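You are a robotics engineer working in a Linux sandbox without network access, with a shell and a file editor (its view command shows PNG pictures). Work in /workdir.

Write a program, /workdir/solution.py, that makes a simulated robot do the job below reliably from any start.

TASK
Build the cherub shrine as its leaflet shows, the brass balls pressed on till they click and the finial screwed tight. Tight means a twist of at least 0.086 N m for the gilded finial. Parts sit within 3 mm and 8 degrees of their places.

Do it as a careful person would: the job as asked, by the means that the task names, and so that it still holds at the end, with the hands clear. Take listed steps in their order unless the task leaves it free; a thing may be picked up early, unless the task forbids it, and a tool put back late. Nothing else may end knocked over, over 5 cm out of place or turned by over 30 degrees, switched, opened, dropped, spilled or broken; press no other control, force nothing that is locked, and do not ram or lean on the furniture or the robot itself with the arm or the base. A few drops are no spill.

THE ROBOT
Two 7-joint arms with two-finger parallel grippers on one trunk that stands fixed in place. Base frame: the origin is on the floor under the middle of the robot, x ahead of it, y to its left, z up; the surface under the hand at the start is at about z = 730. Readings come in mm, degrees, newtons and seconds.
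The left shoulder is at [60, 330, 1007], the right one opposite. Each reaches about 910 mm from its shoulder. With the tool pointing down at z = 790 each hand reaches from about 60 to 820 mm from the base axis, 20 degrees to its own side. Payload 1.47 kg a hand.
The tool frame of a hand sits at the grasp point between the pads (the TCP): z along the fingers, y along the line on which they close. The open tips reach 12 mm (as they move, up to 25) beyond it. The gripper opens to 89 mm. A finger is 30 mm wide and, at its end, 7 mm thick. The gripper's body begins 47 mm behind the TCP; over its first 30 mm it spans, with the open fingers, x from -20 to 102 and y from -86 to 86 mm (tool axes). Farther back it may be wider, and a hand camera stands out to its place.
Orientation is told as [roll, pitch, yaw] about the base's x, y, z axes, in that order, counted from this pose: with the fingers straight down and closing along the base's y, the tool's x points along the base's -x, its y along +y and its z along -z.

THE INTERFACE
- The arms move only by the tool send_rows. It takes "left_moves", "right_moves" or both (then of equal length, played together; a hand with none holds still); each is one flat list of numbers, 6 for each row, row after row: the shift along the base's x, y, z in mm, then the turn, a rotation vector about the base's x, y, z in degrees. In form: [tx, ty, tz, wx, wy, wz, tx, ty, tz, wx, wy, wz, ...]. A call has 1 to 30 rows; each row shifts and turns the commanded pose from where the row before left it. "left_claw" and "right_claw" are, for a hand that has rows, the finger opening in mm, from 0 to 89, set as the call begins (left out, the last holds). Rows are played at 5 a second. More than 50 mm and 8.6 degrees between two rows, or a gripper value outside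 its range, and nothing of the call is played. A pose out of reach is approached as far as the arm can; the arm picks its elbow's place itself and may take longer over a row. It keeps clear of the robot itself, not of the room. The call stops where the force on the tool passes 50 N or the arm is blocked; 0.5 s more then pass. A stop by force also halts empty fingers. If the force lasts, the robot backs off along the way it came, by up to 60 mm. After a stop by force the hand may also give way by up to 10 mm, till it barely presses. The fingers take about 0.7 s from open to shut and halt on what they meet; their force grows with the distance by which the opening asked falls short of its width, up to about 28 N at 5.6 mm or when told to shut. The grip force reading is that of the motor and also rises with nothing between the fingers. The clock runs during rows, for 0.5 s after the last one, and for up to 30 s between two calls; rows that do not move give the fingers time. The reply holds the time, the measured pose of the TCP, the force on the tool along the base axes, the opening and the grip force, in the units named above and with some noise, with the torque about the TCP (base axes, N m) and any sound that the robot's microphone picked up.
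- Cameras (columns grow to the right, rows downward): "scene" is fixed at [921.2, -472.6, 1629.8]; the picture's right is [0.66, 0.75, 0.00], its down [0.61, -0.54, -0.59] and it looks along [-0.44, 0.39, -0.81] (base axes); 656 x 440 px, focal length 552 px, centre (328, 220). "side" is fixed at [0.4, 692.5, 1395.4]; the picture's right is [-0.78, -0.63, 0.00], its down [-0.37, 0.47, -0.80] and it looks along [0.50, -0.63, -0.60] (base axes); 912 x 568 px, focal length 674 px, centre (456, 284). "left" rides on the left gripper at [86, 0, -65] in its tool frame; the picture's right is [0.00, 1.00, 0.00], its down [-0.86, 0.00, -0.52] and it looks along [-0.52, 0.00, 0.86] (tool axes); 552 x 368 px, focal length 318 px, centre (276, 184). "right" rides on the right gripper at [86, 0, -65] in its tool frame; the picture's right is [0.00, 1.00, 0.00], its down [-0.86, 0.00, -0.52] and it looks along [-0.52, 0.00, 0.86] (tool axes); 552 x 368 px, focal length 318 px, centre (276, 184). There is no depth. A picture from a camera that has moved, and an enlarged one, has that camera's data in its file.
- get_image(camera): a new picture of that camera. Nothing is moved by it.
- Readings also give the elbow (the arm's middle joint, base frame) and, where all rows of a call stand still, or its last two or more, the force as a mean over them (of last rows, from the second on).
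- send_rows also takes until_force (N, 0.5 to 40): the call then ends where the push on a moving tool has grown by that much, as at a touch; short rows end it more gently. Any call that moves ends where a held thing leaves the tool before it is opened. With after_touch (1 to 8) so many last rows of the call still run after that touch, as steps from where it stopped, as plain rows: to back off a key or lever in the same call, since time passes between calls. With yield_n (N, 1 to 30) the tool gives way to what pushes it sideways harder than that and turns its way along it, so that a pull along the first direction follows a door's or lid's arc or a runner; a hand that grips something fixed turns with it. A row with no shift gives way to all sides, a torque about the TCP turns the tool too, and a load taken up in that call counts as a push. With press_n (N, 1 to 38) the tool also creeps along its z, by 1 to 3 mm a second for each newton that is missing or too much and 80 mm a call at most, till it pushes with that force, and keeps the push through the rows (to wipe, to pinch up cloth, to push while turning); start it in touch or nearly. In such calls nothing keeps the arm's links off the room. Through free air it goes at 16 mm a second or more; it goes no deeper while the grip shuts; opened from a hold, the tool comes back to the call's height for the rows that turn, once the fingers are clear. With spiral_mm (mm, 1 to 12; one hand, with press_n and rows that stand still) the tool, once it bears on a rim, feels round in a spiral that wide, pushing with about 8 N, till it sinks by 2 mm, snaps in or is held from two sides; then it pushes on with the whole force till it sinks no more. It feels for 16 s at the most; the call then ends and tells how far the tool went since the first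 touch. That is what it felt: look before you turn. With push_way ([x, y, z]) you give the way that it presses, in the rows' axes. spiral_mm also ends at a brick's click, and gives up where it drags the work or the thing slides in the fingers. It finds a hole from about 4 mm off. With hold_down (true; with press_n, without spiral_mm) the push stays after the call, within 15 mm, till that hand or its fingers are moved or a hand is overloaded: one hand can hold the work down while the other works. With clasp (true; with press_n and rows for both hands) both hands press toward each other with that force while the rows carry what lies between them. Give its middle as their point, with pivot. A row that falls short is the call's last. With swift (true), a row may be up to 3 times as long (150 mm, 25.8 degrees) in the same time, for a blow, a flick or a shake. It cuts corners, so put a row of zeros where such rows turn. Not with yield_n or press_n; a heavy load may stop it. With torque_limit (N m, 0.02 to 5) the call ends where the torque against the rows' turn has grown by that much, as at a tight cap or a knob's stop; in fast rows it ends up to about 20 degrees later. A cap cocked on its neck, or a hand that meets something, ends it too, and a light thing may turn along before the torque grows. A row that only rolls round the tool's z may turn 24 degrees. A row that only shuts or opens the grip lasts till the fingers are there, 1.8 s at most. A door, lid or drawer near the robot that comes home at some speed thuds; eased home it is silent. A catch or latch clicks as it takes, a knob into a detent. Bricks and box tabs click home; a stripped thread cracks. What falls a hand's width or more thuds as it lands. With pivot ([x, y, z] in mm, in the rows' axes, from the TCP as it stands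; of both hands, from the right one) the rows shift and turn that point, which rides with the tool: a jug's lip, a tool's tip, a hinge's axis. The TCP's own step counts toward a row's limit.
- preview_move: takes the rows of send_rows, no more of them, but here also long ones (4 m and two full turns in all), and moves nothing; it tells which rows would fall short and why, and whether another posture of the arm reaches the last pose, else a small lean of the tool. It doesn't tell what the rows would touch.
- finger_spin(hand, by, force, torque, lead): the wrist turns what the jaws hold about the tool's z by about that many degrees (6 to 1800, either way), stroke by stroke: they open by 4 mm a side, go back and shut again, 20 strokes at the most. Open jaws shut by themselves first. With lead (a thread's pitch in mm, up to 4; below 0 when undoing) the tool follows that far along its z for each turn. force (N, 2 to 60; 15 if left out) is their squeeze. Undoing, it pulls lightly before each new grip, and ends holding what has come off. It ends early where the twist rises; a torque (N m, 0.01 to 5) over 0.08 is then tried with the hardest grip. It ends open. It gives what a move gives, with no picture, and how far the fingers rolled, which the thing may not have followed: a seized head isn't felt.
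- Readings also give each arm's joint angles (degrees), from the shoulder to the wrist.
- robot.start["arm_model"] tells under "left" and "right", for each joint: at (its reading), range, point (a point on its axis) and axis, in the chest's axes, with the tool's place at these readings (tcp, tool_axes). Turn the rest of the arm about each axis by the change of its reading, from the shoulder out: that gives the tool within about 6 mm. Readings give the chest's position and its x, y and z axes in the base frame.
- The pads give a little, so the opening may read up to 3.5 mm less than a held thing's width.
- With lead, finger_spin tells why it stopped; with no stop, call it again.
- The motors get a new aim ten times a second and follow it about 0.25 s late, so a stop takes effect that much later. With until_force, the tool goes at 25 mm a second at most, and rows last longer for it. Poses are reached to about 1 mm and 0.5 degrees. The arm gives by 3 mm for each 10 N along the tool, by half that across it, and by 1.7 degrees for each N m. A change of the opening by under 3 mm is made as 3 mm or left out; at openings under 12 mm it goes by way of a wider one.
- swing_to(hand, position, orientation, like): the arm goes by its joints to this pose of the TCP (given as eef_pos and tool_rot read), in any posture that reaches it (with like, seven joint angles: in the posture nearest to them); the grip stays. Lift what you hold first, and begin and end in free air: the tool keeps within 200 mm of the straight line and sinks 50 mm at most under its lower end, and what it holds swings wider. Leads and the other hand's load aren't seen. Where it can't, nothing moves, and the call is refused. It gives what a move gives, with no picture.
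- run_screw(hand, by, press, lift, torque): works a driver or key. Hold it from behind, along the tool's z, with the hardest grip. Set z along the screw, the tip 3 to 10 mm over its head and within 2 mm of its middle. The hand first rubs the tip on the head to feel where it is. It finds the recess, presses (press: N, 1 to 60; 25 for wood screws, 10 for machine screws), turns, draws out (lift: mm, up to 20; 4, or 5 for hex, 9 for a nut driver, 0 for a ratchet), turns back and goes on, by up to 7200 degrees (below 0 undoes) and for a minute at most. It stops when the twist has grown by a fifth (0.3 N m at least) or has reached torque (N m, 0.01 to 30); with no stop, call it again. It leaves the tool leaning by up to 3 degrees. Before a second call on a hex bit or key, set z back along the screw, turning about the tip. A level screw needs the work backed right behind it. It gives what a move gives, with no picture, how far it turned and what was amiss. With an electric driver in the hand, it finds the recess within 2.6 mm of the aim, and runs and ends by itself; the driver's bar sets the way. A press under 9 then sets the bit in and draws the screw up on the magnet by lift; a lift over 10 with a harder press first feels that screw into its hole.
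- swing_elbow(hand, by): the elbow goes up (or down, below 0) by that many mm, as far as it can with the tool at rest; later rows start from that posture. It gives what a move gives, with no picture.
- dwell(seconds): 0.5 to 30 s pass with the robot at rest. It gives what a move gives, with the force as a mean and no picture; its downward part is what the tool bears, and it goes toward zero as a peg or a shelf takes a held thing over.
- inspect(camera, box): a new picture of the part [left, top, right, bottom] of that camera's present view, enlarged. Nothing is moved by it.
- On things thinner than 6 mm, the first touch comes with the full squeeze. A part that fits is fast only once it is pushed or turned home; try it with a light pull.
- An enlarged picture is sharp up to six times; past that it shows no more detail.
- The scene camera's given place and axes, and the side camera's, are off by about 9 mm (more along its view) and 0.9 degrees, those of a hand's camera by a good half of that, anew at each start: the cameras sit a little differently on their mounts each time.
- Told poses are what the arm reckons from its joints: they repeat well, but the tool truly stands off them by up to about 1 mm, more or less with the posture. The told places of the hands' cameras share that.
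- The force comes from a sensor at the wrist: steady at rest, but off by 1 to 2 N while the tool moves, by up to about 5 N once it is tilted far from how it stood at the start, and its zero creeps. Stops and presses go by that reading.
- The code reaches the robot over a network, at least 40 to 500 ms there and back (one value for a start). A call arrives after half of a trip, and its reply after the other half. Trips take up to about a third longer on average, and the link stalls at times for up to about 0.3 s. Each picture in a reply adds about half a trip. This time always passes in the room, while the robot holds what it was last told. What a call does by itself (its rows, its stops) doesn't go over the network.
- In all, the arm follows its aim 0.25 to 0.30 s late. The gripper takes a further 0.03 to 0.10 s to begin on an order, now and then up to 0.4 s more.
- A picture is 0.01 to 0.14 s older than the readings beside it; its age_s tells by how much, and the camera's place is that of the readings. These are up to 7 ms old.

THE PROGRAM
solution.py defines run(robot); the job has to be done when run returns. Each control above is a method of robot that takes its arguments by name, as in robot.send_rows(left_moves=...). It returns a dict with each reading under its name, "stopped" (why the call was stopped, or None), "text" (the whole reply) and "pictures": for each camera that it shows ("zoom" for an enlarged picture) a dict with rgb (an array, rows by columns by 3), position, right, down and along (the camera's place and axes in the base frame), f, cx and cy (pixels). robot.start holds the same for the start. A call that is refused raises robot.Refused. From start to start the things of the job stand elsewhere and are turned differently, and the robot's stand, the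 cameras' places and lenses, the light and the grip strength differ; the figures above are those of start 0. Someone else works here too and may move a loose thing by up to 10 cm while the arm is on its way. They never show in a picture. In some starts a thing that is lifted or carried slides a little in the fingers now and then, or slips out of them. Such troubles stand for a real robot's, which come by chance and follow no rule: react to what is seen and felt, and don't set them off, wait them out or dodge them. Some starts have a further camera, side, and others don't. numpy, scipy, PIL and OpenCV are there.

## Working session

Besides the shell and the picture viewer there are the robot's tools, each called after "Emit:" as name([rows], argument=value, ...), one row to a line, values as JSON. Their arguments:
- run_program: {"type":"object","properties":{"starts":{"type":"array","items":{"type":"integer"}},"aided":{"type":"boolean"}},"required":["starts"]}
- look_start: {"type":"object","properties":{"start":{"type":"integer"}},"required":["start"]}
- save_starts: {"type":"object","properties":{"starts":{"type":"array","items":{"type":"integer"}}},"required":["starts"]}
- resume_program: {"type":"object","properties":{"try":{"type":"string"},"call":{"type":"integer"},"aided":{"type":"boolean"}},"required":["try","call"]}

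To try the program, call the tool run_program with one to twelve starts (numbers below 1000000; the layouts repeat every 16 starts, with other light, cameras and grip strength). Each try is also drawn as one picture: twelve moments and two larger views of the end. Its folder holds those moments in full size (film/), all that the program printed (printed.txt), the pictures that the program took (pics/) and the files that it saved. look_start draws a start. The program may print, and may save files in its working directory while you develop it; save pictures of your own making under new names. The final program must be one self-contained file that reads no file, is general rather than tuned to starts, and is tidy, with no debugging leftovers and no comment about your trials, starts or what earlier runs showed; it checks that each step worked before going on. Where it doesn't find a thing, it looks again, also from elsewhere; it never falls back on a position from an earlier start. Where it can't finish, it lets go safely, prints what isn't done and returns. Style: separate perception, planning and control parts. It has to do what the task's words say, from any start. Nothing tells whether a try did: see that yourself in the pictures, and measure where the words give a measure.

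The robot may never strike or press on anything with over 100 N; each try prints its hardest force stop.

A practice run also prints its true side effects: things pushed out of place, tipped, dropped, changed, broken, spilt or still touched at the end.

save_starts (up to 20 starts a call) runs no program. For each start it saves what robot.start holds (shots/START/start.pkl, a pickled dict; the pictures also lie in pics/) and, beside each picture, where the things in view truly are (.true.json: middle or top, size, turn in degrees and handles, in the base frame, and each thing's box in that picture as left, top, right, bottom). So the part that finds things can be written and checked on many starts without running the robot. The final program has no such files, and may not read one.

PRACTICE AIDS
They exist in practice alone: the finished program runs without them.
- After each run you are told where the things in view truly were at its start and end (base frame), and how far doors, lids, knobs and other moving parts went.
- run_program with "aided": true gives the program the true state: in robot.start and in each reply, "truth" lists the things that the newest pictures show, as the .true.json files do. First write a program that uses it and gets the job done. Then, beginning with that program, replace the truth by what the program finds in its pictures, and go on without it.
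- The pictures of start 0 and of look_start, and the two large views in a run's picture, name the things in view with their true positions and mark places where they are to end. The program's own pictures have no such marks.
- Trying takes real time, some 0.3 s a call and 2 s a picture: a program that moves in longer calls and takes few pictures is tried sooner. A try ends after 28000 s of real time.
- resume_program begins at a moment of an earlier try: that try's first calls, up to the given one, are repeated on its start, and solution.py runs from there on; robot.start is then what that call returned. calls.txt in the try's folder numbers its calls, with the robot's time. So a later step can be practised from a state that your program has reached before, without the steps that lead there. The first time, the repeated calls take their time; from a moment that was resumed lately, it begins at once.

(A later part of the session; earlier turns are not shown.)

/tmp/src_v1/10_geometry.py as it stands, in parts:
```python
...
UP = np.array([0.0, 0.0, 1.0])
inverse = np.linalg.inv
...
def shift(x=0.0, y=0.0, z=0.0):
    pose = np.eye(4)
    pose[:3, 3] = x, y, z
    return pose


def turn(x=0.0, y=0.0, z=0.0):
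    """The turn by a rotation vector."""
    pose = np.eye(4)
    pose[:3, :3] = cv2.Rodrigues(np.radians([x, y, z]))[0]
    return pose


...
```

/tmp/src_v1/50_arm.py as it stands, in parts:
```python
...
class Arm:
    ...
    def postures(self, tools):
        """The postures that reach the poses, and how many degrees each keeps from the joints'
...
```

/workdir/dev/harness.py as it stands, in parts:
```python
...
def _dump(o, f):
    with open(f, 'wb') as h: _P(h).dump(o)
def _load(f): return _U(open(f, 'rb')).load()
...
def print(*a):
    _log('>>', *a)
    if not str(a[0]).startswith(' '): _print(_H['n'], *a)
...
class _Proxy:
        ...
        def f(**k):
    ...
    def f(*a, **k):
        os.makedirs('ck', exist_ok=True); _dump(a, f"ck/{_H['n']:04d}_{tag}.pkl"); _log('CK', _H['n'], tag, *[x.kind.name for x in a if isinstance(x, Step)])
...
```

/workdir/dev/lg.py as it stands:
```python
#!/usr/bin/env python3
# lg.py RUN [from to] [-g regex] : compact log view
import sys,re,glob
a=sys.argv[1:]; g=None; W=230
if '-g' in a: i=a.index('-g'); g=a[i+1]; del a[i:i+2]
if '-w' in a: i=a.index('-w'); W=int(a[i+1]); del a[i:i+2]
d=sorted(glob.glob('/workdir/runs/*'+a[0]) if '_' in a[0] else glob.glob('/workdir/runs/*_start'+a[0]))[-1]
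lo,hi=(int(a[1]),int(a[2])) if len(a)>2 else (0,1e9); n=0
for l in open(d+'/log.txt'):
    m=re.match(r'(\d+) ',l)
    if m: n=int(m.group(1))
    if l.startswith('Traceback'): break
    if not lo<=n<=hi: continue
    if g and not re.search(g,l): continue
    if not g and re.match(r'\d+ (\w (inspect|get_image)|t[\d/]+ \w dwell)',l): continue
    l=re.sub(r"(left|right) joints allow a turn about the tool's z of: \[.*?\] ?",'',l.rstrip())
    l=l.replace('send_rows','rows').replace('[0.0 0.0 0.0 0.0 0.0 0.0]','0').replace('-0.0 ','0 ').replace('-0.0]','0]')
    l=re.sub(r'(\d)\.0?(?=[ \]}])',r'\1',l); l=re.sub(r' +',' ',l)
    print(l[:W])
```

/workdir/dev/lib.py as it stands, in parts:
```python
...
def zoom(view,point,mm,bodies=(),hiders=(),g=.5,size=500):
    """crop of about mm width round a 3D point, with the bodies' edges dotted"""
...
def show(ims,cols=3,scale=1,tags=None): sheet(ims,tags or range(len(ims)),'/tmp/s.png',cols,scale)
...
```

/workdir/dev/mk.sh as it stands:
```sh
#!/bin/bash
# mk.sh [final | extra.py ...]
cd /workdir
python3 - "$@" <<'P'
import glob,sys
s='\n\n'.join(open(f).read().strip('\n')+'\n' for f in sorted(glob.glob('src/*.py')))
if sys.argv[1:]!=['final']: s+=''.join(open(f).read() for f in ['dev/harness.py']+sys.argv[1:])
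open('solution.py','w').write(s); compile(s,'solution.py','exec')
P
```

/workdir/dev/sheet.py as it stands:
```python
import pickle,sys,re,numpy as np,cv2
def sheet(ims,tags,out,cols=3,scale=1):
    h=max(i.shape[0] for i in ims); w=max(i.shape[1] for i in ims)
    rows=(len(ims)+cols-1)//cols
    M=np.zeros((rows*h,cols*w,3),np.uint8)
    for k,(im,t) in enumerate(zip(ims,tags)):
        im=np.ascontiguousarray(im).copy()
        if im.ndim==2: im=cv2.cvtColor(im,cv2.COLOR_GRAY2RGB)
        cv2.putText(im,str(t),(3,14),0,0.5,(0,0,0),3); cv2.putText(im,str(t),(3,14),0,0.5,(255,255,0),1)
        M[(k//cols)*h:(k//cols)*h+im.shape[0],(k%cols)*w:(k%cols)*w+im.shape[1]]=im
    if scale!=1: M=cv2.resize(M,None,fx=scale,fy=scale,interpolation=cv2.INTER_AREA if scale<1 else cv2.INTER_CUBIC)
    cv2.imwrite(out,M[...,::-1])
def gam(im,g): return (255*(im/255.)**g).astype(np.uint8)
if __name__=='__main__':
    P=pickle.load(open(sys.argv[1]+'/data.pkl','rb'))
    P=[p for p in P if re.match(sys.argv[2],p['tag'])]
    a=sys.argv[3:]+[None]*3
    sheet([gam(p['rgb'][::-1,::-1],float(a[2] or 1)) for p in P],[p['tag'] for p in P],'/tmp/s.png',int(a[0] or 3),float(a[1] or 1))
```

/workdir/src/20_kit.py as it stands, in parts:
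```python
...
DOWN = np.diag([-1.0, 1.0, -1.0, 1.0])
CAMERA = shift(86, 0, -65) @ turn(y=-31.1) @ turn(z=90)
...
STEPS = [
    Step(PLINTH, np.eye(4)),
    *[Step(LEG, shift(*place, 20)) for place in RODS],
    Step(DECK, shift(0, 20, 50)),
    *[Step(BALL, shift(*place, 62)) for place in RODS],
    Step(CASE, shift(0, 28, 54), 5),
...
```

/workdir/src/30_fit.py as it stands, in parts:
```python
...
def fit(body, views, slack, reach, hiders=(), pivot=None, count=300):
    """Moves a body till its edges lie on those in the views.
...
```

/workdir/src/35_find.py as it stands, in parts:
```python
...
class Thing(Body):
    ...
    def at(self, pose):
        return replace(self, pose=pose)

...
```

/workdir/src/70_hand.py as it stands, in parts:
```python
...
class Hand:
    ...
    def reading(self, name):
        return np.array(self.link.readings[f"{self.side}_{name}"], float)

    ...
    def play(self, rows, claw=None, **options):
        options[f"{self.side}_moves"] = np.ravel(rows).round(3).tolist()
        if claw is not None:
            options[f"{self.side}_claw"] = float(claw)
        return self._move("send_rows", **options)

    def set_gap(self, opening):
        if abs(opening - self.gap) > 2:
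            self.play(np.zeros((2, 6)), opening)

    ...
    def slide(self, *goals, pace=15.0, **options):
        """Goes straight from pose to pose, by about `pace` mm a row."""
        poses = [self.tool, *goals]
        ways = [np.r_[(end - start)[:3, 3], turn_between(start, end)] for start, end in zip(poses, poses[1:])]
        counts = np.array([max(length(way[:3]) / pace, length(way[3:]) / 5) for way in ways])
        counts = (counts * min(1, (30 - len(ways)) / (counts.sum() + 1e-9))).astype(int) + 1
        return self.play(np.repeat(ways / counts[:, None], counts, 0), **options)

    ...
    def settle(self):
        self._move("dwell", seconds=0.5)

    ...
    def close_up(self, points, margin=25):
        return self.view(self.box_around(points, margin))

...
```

```bash
cd /workdir; for s in 1 8 14; do python3 dev/lg.py 010_start$s -g 'check_seat' | awk 'NR%2==1' | sed 's/ FIT ...._..._check_seat_//; s/moved//; s/ext //; s/sup //' | tr '\n' ';'; echo; done; python3 dev/lg.py 010_start1 -g 'finger_spin|TRUE black plinth|CK.*do' -w 150 | tail -32; cat src/35_find.py | sed -n 1,223p | grep -n "def \|^class "
```

```text
leg 0.68 189  [ 1.1 0.32 0 0 0 -0.02];leg 0.71 178  [0.21 0.21 0 0 0 0.03];leg 0.77 175  [ 0.26 -0.06 0 0 0 -0.03];leg 0.64 175  [0.35 0.37 0 0 0 0.02];deck 0.72 1188  [ 0.08 -0.24 0 0 0 -0.43];ball 0.68 52  [ 0.42 0.96 0 0 -0 -0.09];ball 0.66 53  [ 0.62 0.15 0 -0 0 0.08];ball 0.62 54  [-0.5 0.01 0 0 -0 -0.14];ball 0.51 52  [-0.31 0.72 0 -0 -0 -0.07];case 0.63 800  [0.47 0.14 0 0 0 0.51];panel 0.58 251  [ 0.35 0.44 -0 0 0 0.12];wing 0.69 280  [ 0.05 0.11 -0 0 -0 -0.37];wing 0.62 89  [ 0.4 0.43 0 0 0 -0.26];cog 0.49 384  [ 0.89 0.78 0 0 -0 2 ];finial 0.33 155  [-0.22 -0.03 0 0 -0 0.03];cup 0.78 241  [-0.42 -0.17 0 0 -0 0 ];cup 0.73 243  [ 0.11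 0.22 0 -0 -0 -0.01];candle 0.75 65  [-0.69 -0.42 0 0 0 -0.61];candle 0.81 64  [-0.98 -0.28 0 0 0 0.15];medallion 0.52 423  [-1.1 0.57 0 0 0 0.09];
leg 0.67 196  [-0.1 -0.72 0 0 0 0.04];leg 0.68 195  [-0.07 0.21 0 -0 -0 0.05];leg 0.77 204  [ 0.42 -0.19 0 0 -0 -0.11];leg 0.73 187  [ 0.22 -0.04 0 0 -0 0.07];deck 0.61 1193  [ 0.08 0.09 -0 -0 0 -0.11];ball 0.66 52  [ 1.35 0.33 0 0 0 -0.05];ball 0.64 54  [ 0.58 0.15 0 -0 0 -0.13];ball 0.55 50  [1.53 0.43 0 0 0 0.25];ball 0.62 52  [-0.22 0.81 0 -0 -0 0.07];case 0.64 806  [ 0.28 0.2 0 0 0 -0.12];panel 0.60 292  [ 1.01 0.77 -0 -0 0 0.63];wing 0.72 173  [ 0.21 -0.35 0 -0 0 0.02];wing 0.80 194  [ 0.68 0.17 0 -0 0 -0.13];cog 0.48 385  [-0.37 -0.26 0 -0 0 -9.33];
leg 0.77 195  [ 0.3 -0.29 0 0 -0 0 ];leg 0.71 190  [ 0.44 -0.15 0 -0 -0 0.11];leg 0.84 177  [ 0.45 0.12 0 -0 -0 0.13];leg 0.68 197  [-0.23 0.19 0 0 0 0.01];
 TRUE black plinth [525 50 777] -90 0 1
CK 18 do plinth
CK 67 do leg
CK 98 do leg
CK 118 do leg
CK 139 do leg
CK 162 do deck
CK 184 do ball
CK 217 do ball
CK 243 do ball
CK 271 do ball
CK 305 do timer case
CK 342 do timer case
CK 355 do cherub panel
CK 394 do wing
CK 417 do wing
CK 448 do cog
CK 475 do finial
CK 491 do finial
CK 509 do finial
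529 t858/2052 l finger_spin {by: 1440 torque: 0.1 lead: 1} -> [556.3 50.1 964.9] [-0.4 2.6 -4.9] F[-0.2 -0.4 1.8] g38.8 fingers rolled: 920 strokes: 6
530 t918/2273 l finger_spin {by: 1440 torque: 0.1 lead: 1} -> [557.2 49.2 963.7] [-0.1 2.2 -15.4] F[0.1 -0.1 1.5] g38.8 fingers rolled: 910 strokes: 6
531 t954/2435 l finger_spin {by: 1440 torque: 0.1 lead: 1} -> [556.6 49.3 963] [2.4 0.3 75.5] F[0.1 -0.1 1.4] g38.8 T[0.02 0 0] fingers rolled: 308 st
CK 534 do cup
CK 558 do cup
CK 579 do candle
CK 602 do candle
CK 627 do medallion
9:def hues_of(view):
15:def colour_cast(view):
24:def colours_of(view):
41:class Carving:
47:    def __init__(self, views, bodies, low, high, cell):
55:    def _cover(view, bodies):
66:    def layer(self, colour, z):
83:    def share(self, colour, places, offsets):
90:def resting(kind, rest):
97:def template(kind, rest):
117:def distance_to(bodies, points):
121:def proposals(carving, kind, levels, allowed, yaws, least=0.28):
147:class Thing(Body):
153:    def at(self, pose):
157:    def foot(self):
161:    def angle_to(self, pose):
168:    def reversed(self):
173:    def is_like(self, other):
178:def best_views(body, views, hiders, count):
187:def recognise(guesses, views, hiders, reach):
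189:    def fitted(thing, reach, views):
199:def find(proposed, views, bodies, reach, most=np.inf, rejected=None):
```

```bash
cd /workdir; sed -n '/^class Thing/,$p' src/35_find.py
```

```text
class Thing(Body):
    """A body of a known kind, and how well the pictures bore it out."""

    kind: Kind
    support: float = 1.0

    def at(self, pose):
        return replace(self, pose=pose)

    @property
    def foot(self):
        """The corners of its underside."""
        return self.corners[self.shape.corners[:, 2] < 0.1]

    def angle_to(self, pose):
        """By how much it is turned from a pose, as far as that can be told."""
        if not self.kind.round:
            return length(turn_between(self.pose, pose))
        angle = angle_between(self.pose[:3, 2], pose[:3, 2])
        return min(angle, 180 - angle) if self.kind.reversible else angle

    def reversed(self):
        """The same thing the other way round, in which it is most easily mistaken."""
        axis = self.pose[:3, 0] if self.kind.round and abs(self.pose[2, 2]) > 0.9 else UP
        return self.at(turned(self.pose, 180 * axis, self.middle))

    def is_like(self, other):
        swing = np.radians(self.angle_to(other.pose)) * self.shape.radius
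        return self.kind is other.kind and max(swing, length(self.middle - other.middle)) < 10


def best_views(body, views, hiders, count):
    """The views that show most of a body, from different places."""
    points = body.corners[::len(body.shape.corners) // 40 + 1]
    points = body.middle + 0.8 * (points - body.middle)
    shares = [view.visible(points, hiders).mean() for view in views]
    ranked = sorted(zip(shares, views), key=lambda pair: -pair[0] ** 2 / pair[1].pixel_size(body.middle))
    return [view for share, view in ranked if share > 0.1][:count]


def recognise(guesses, views, hiders, reach):
    """Fits each guess and gives the one that the edges bear out best, with its fit."""
    def fitted(thing, reach, views):
        swivel = np.degrees(reach / thing.shape.radius)
        lean = 0 if abs(thing.pose[2, 2]) > 0.999 else swivel / 2
        result = fit(thing, views, [reach, reach, 0.3, lean, lean, swivel], reach, hiders, count=160)
        return replace(thing, pose=result.pose, support=result.support), result

    rough = sorted((fitted(guess, reach, views[:3]) for guess in guesses), key=lambda pair: -pair[1].evidence)
    return max((fitted(thing, 0.7 * reach, views) for thing, _ in rough[:3]), key=lambda pair: pair[1].evidence)


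def find(proposed, views, bodies, reach, most=np.inf, rejected=None):
    """Tries proposals against the pictures' edges, the likeliest first, and gives the things found.

    What the edges don't bear out is added to `rejected`.
    """
    proposed = sorted(proposed, key=lambda pair: -pair[0])
    things = []
    while proposed and len(things) < most:
        top, first = proposed[0]
        here = [length((thing.middle - first.middle)[:2]) < 0.7 * first.shape.radius for _, thing in proposed]
        guesses = []
        for score, thing in itertools.compress(proposed, here):
            if score > 0.7 * top and not any(map(thing.is_like, guesses)):
                guesses.append(thing)
        proposed = [pair for pair, near in zip(proposed, here) if not near]
        hiders = [*bodies, *things]
        shown = best_views(first, views, hiders, 3 if first.shape.radius < 60 else 6)
        thing, result = recognise(guesses, shown, hiders, reach)
        if result.support > max(0.25, 0.78 - top) and result.extent > 4 * thing.shape.radius:
            things.append(thing)
            room = thing.distance(np.reshape([other.middle for _, other in proposed], (-1, 3)))
            proposed = list(itertools.compress(proposed, room > 7))
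        elif rejected is not None:
            rejected.append(first)
    return things
```

```bash
cd /workdir; python3 dev/lg.py 010_start1 520 534 -w 330; cat > dev/x1.py <<'E'

def _resume(robot):
    b, h = _load(sorted(__import__('glob').glob('/workdir/runs/010_start1/ck/*_screw_on.pkl'))[0])
    h.held = None; h.settle(); t0 = h.reading('wrist_torque'); print('free', t0)
    h.set_gap(0)
    def go(a):
        r = h.play([[0, 0, 0, 0, 0, a]]); print(a, 'yaw', h.reading('tool_rot')[2], 'T', r['left_wrist_torque'], r.get('heard'))
    for i in range(12): go(-3)
    for i in range(14): go(3)
E
dev/mk.sh dev/x1.py
```

```text
 FIT 0521_169_follow_host_plinth sup 0.67 ext 332 moved [ 0.31 0.41 0 -0 -0 0.07]
 FIT 0521_170_follow_host_plinth sup 0.68 ext 332 moved [ 0.57 0.51 0 -0 -0 0.21]
 FIT 0522_171_fit_held_finial sup 0.49 ext 117 moved [-0.17 -0.03 -0.03 0.01 -2.23 -0.01]
 FIT 0522_172_fit_held_finial sup 0.46 ext 119 moved [-0.25 -0.03 -0.02 0.02 -3.2 0 ]
 FIT 0523_173_follow_host_case sup 0.60 ext 946 moved [-0.53 -0.28 0 0 0 -0.19]
 FIT 0523_174_follow_host_case sup 0.59 ext 936 moved [-0.56 -0.3 0 0 0 -0.19]
524 t790/1827 l rows {moves: 3x[-0.2 0.4 -20.7 -0.5 2.3 -0.2]} -> [556.2 51.8 979.1] [0.1 2.2 14.8] F[-0.1 -0.1 1.7] g26.0
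 FIT 0526_175_fit_held_finial sup 0.40 ext 98 moved [ 0.07 0.02 0 -0.06 -0.44 0 ]
 FIT 0526_176_follow_host_case sup 0.59 ext 1122 moved [0.35 0.06 0 0 0 0.11]
CK 526 insert finial
527 t793/1831 l rows {moves: 1x[0 -0.1 -5.8 -0.3 0.4 0.2]} -> [555.8 51.6 973.2] [0 2.7 14.8] F[-0.1 -0.4 1.5] g26.0
528 t796/1843 l rows {until_force: 7 moves: 14x[0 0 -16.4 0 0 0]} -> [555.6 51.3 966.7] [0.1 2.6 14.8] F[-0.2 -0.2 2] g26 T[0.04 -0.06 -0.01] stopped in row 11 (left hand): TOUCH
>> peck finial 0 [ 0.55 0.51 -8.41 -0.16 0.03 0.21]
CK 528 screw_on
529 t858/2052 l finger_spin {by: 1440 torque: 0.1 lead: 1} -> [556.3 50.1 964.9] [-0.4 2.6 -4.9] F[-0.2 -0.4 1.8] g38.8 fingers rolled: 920 strokes: 6
>> spun time_s: 857.7 | left_eef_pos: [556.3, 50.1, 964.9] | left_tool_rot: [-0.4, 2.6, -4.9] | left_force: [-0.2, -0.4, 1.8] | left_mean force: [0.09, -0.17, 1.74] | left_wrist_torque: [0.06, -0.06, 0] | left_finger_gap: 38.8 | left_grip_force: 0.1 | left_joint angles: [6.8, 23.4, 27.3, 88.9, -9.4, 72.5, -149.5] | left_elbow: [
530 t918/2273 l finger_spin {by: 1440 torque: 0.1 lead: 1} -> [557.2 49.2 963.7] [-0.1 2.2 -15.4] F[0.1 -0.1 1.5] g38.8 fingers rolled: 910 strokes: 6
>> spun time_s: 918.4 | left_eef_pos: [557.2, 49.2, 963.7] | left_tool_rot: [-0.1, 2.2, -15.4] | left_force: [0.1, -0.1, 1.5] | left_mean force: [0.13, -0.17, 1.57] | left_wrist_torque: [0.01, 0.0, -0.01] | left_finger_gap: 38.8 | left_grip_force: 0 | left_joint angles: [1.8, 25.0, 34.4, 88.7, -13.6, 72.9, -157.2] | left_elbow: 
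531 t954/2435 l finger_spin {by: 1440 torque: 0.1 lead: 1} -> [556.6 49.3 963] [2.4 0.3 75.5] F[0.1 -0.1 1.4] g38.8 T[0.02 0 0] fingers rolled: 308 strokes: 4 stopped: the twist at the wrist rose to the torque asked for
>> spun time_s: 953.5 | left_eef_pos: [556.6, 49.3, 963] | left_tool_rot: [2.4, 0.3, 75.5] | left_force: [0.1, -0.1, 1.4] | left_mean force: [0.14, -0.22, 1.51] | left_wrist_torque: [0.02, 0.0, 0] | left_finger_gap: 38.8 | left_grip_force: 0.1 | left_joint angles: [11.6, 22.8, 21.6, 89.0, -7.6, 72.0, -70.2] | left_elbow: [211.1,
532 t955/2436 l rows {moves: 2x0 claw: 36.6} -> [556.6 49.2 963] [2.3 0.3 75.5] F[0.4 -0.2 1.7] g35.6
533 t957/2438 l rows {moves: 6x[2.8 -0.3 69.9 0 0 0]} -> [558.9 48.4 1032.6] [2.3 0.3 75.5] F[0.5 -0.5 1.3] g35.6
 FIT 0534_177_check_seat_finial sup 0.33 ext 155 moved [-0.22 -0.03 0 0 -0 0.03]
 FIT 0534_178_check_seat_finial sup 0.49 ext 155 moved [-0.47 -1.1 3.08 2.65 -0.32 0.15]
CK 534 do cup
MOVE right cup [390, 2, 754] up1 s0.64 -> [481 120 773] cost 3.5 w 22 lean 7 8.0
```

Emit:
resume_program(try="010_start1", call=531)

```text
start 1: the program ran to its end; ended at 982 s after 28 calls; force stops 0; side effects: shrine finial is still touched; picture: runs/012_start1/film.png
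truly, at the start (base frame, mm): black plinth middle [525.0, 50.0, 777.0], turned -90.0 degrees; turned leg middle [539.0, 387.0, 757.0], turned -4.0 degrees; turned leg middle [440.0, 404.0, 757.0], turned -154.0 degrees; turned leg middle [372.0, 104.0, 757.0], turned -66.0 degrees; turned leg middle [573.0, 212.0, 757.0], turned -30.0 degrees; black deck middle [446.0, 289.0, 757.0], turned 10.0 degrees; gilded timer case middle [634.0, 394.0, 816.0], turned 62.0 degrees; cherub panel middle [617.0, -250.0, 807.0], turned -90.0 degrees; resin wing middle [610.0, -122.0, 775.0], turned -90.0 degrees; candle cup middle [611.0, -346.0, 742.0], turned 98.0 degrees; little candle middle [346.0, -170.0, 766.0], turned -177.0 degrees; resin wing middle [540.0, -122.0, 775.0], turned -90.0 degrees; candle cup middle [391.0, -1.0, 753.0], turned 172.0 degrees; little candle middle [466.0, -137.0, 766.0], turned 149.0 degrees; halo cog middle [632.0, 161.0, 748.0], turned 159.0 degrees; oval medallion middle [540.0, -240.0, 764.0], turned -90.0 degrees
truly, at the end (base frame, mm): black plinth middle [529.0, 52.0, 777.0], turned -90.0 degrees; turned leg middle [519.0, -19.0, 777.0], turned -124.0 degrees; turned leg middle [579.0, -19.0, 777.0], turned -124.0 degrees; turned leg middle [580.0, 122.0, 777.0], turned 84.0 degrees; turned leg middle [520.0, 122.0, 777.0], turned 165.0 degrees; black deck middle [549.0, 51.0, 807.0], turned -90.0 degrees; gilded timer case middle [557.0, 51.0, 870.0], turned -89.0 degrees; cherub panel middle [520.0, 50.0, 861.0], turned -89.0 degrees; resin wing middle [563.0, -35.0, 913.0], turned -89.0 degrees; candle cup middle [611.0, -346.0, 742.0], turned 98.0 degrees; little candle middle [346.0, -170.0, 766.0], turned -177.0 degrees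; resin wing middle [559.0, 137.0, 913.0], turned 91.0 degrees; candle cup middle [391.0, -1.0, 753.0], turned 172.0 degrees; little candle middle [466.0, -137.0, 766.0], turned 149.0 degrees; halo cog middle [557.0, 51.0, 927.0], turned -50.0 degrees; oval medallion middle [540.0, -240.0, 764.0], turned -90.0 degrees
1 free [-0.01  0.03  0.  ]
3 -3 yaw 73.0 T [0.08, -0.01, 0.15] None
4 -3 yaw 70.3 T [0.08, -0.05, 0.23] None
5 -3 yaw 67.4 T [0.04, -0.05, 0.2] None
6 -3 yaw 64.2 T [0.03, 0.02, 0.15] None
7 -3 yaw 61.1 T [0.06, -0.08, 0.14] None
8 -3 yaw 58.0 T [-0.01, -0.06, 0.14] None
9 -3 yaw 55.3 T [0.03, -0.04, 0.21] None
10 -3 yaw 52.5 T [0.03, -0.08, 0.25] None
11 -3 yaw 49.1 T [-0.07, -0.12, 0.27] None
12 -3 yaw 46.3 T [0.06, -0.03, 0.25] None
13 -3 yaw 43.2 T [0.04, -0.07, 0.23] None
14 -3 yaw 40.0 T [0.04, 0.02, 0.18] None
15 3 yaw 42.5 T [0.05, 0.02, -0.1] None
16 3 yaw 45.5 T [0.0, -0.03, -0.15] None
17 3 yaw 48.6 T [0.01, -0.01, -0.11] None
18 3 yaw 51.3 T [0.04, 0.01, -0.11] None
19 3 yaw 54.4 T [-0.07, -0.08, -0.14] None
20 3 yaw 57.2 T [-0.03, -0.04, -0.19] None
21 3 yaw 60.1 T [-0.01, -0.01, -0.22] None
22 3 yaw 63.3 T [-0.08, -0.05, -0.2] None
23 3 yaw 66.5 T [-0.07, -0.16, -0.16] None
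24 3 yaw 69.6 T [-0.05, -0.21, -0.12] None
25 3 yaw 72.4 T [-0.13, -0.12, -0.11] None
26 3 yaw 75.5 T [0.09, -0.19, -0.07] None
27 3 yaw 78.5 T [-0.04, -0.21, -0.07] None
28 3 yaw 81.6 T [0.0, -0.16, -0.01] None
calls 28 robot s 981.9 real 162 cpu 2
```

```bash
cd /workdir; ls runs/012_start1/film; cat > /tmp/x.py <<'E'
from lib import *
fs=sorted(glob.glob('/workdir/runs/012_start1/film/*.png'))
ims=[cv2.imread(f)[...,::-1] for f in fs]; print(ims[0].shape)
show([cv2.resize(i[60:300,160:440],None,fx=1.2,fy=1.2) for i in ims],4,tags=[f.split('/')[-1] for f in fs])
E
cd dev; python3 - < /tmp/x.py
```

```text
00_0s.png
01_36s.png
02_85s.png
03_113s.png
04_168s.png
05_233s.png
06_322s.png
07_444s.png
08_610s.png
09_713s.png
10_858s.png
11_982s.png
(400, 640, 3)
```

View /tmp/s.png

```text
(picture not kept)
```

```bash
cd /workdir; cat > dev/x1.py <<'E'

def _resume(robot):
    b, h = _load(sorted(__import__('glob').glob('/workdir/runs/010_start1/ck/*_screw_on.pkl'))[0])
    h.held = None; h.settle(); t0 = h.reading('wrist_torque'); print('free', t0)
    seat = b.scene.seat(STEPS[15]); vs = []
    h.set_gap(0)
    def go(a):
        r = h.play([[0, 0, 0, 0, 0, a]]); print(a, 'yaw', h.reading('tool_rot')[2], 'T', r['left_wrist_torque'][2], r.get('heard'))
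    vs.append(h.close_up(seat.corners, 60))
    for i in range(8): go(2)
    vs.append(h.close_up(seat.corners, 60))
    for i in range(3): go(10)
    vs.append(h.close_up(seat.corners, 60))
    for i in range(3): go(-10)
    for i in range(8): go(-2)
    vs.append(h.close_up(seat.corners, 60))
    for i in range(4): go(-5)
    vs.append(h.close_up(seat.corners, 60))
    h.set_gap(40); h.slide(shift(z=80) @ h.tool)
    cam = shift(*seat.middle) @ turn(z=-20) @ turn(y=-80) @ turn(z=90) @ DOWN @ shift(z=-190)
    for r in (0, 180):
        t = cam @ turn(z=r) @ inverse(CAMERA)
        if t[2, 2] < -0.5: print(h.arm.postures(t[None])); b.scene.shrine.append(seat); b.go(h, t)
    vs.append(h.close_up(seat.corners, 30))
    _dump((vs, b.scene), 'v.pkl')
E
dev/mk.sh dev/x1.py
```

```text
(no output)
```

Emit:
resume_program(try="010_start1", call=531)

```text
start 1: the program ran to its end; ended at 992 s after 38 calls; force stops 0; side effects: none; picture: runs/013_start1/film.png
truly, at the start (base frame, mm): black plinth middle [525.0, 50.0, 777.0], turned -90.0 degrees; turned leg middle [539.0, 387.0, 757.0], turned -4.0 degrees; turned leg middle [440.0, 404.0, 757.0], turned -154.0 degrees; turned leg middle [372.0, 104.0, 757.0], turned -66.0 degrees; turned leg middle [573.0, 212.0, 757.0], turned -30.0 degrees; black deck middle [446.0, 289.0, 757.0], turned 10.0 degrees; gilded timer case middle [634.0, 394.0, 816.0], turned 62.0 degrees; cherub panel middle [617.0, -250.0, 807.0], turned -90.0 degrees; resin wing middle [610.0, -122.0, 775.0], turned -90.0 degrees; candle cup middle [611.0, -346.0, 742.0], turned 98.0 degrees; little candle middle [346.0, -170.0, 766.0], turned -177.0 degrees; resin wing middle [540.0, -122.0, 775.0], turned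 -90.0 degrees; candle cup middle [391.0, -1.0, 753.0], turned 172.0 degrees; little candle middle [466.0, -137.0, 766.0], turned 149.0 degrees; halo cog middle [632.0, 161.0, 748.0], turned 159.0 degrees; oval medallion middle [540.0, -240.0, 764.0], turned -90.0 degrees
truly, at the end (base frame, mm): black plinth middle [529.0, 52.0, 777.0], turned -90.0 degrees; turned leg middle [519.0, -19.0, 777.0], turned -125.0 degrees; turned leg middle [579.0, -19.0, 777.0], turned -124.0 degrees; turned leg middle [580.0, 122.0, 777.0], turned 84.0 degrees; turned leg middle [520.0, 122.0, 777.0], turned 165.0 degrees; black deck middle [549.0, 51.0, 807.0], turned -91.0 degrees; gilded timer case middle [557.0, 51.0, 870.0], turned -91.0 degrees; cherub panel middle [520.0, 51.0, 861.0], turned -90.0 degrees; resin wing middle [559.0, -35.0, 913.0], turned -92.0 degrees; candle cup middle [611.0, -346.0, 742.0], turned 98.0 degrees; little candle middle [346.0, -170.0, 766.0], turned -177.0 degrees; resin wing middle [562.0, 137.0, 913.0], turned 89.0 degrees; candle cup middle [391.0, -1.0, 753.0], turned 172.0 degrees; little candle middle [466.0, -137.0, 766.0], turned 149.0 degrees; halo cog middle [557.0, 51.0, 927.0], turned -52.0 degrees; oval medallion middle [540.0, -240.0, 764.0], turned -90.0 degrees
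1 free [-0.01 -0.01  0.01]
4 2 yaw 77.3 T -0.14 None
5 2 yaw 79.3 T -0.17 None
6 2 yaw 81.2 T -0.17 None
7 2 yaw 83.5 T -0.16 None
8 2 yaw 85.4 T -0.14 None
9 2 yaw 87.6 T -0.15 None
10 2 yaw 89.5 T -0.12 None
11 2 yaw 91.5 T -0.08 None
13 10 yaw 101.5 T -0.01 None
14 10 yaw 111.7 T -0.01 None
15 10 yaw 121.7 T 0.0 None
17 -10 yaw 111.8 T 0.0 None
18 -10 yaw 102.0 T 0.0 None
19 -10 yaw 91.8 T 0.07 None
20 -2 yaw 89.9 T 0.1 None
21 -2 yaw 87.9 T 0.11 None
22 -2 yaw 85.9 T 0.14 None
23 -2 yaw 84.1 T 0.14 None
24 -2 yaw 82.3 T 0.16 None
25 -2 yaw 80.0 T 0.2 None
26 -2 yaw 78.2 T 0.2 None
27 -2 yaw 76.3 T 0.2 None
29 -5 yaw 71.2 T 0.26 None
30 -5 yaw 66.2 T 0.22 None
31 -5 yaw 61.0 T 0.13 None
32 -5 yaw 56.2 T 0.17 None
35 (array([[  24.42,  -17.31,    0.  ,  146.94,  -64.99,    3.67, -112.17]]), array([23.5]))
calls 38 robot s 991.3 real 227 cpu 1
```

```bash
cd /workdir; cat > /tmp/x.py <<'E'
from lib import *
vs,sc=ld('/workdir/runs/013_start1/v.pkl'); f=sc.shrine[15]
v=vs[-1]
r=fit(sc.shrine[14],[v],[2,2,2,0,0,10],2); print(r.support,(r.pose-sc.shrine[14].pose)[:3,3]); d=(r.pose-sc.shrine[14].pose)[:3,3]
r2=fit(f,[v],[2,2,4,0,0,0],4); print(r2.support,(r2.pose-f.pose)[:3,3])
show([zoom(v,f.middle-5*UP,70,size=600),zoom(v,f.middle-5*UP,70,[f.at(shift(*d)@f.pose),sc.shrine[14].at(r.pose)],size=600),zoom(vs[0],f.middle,60,size=600)],3,.8)
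E
cd dev; python3 - < /tmp/x.py
```

```text
0.44630099604152285 [-1.19 -1.3   1.16]
0.5942474640909786 [-1.43 -0.15  1.87]
```

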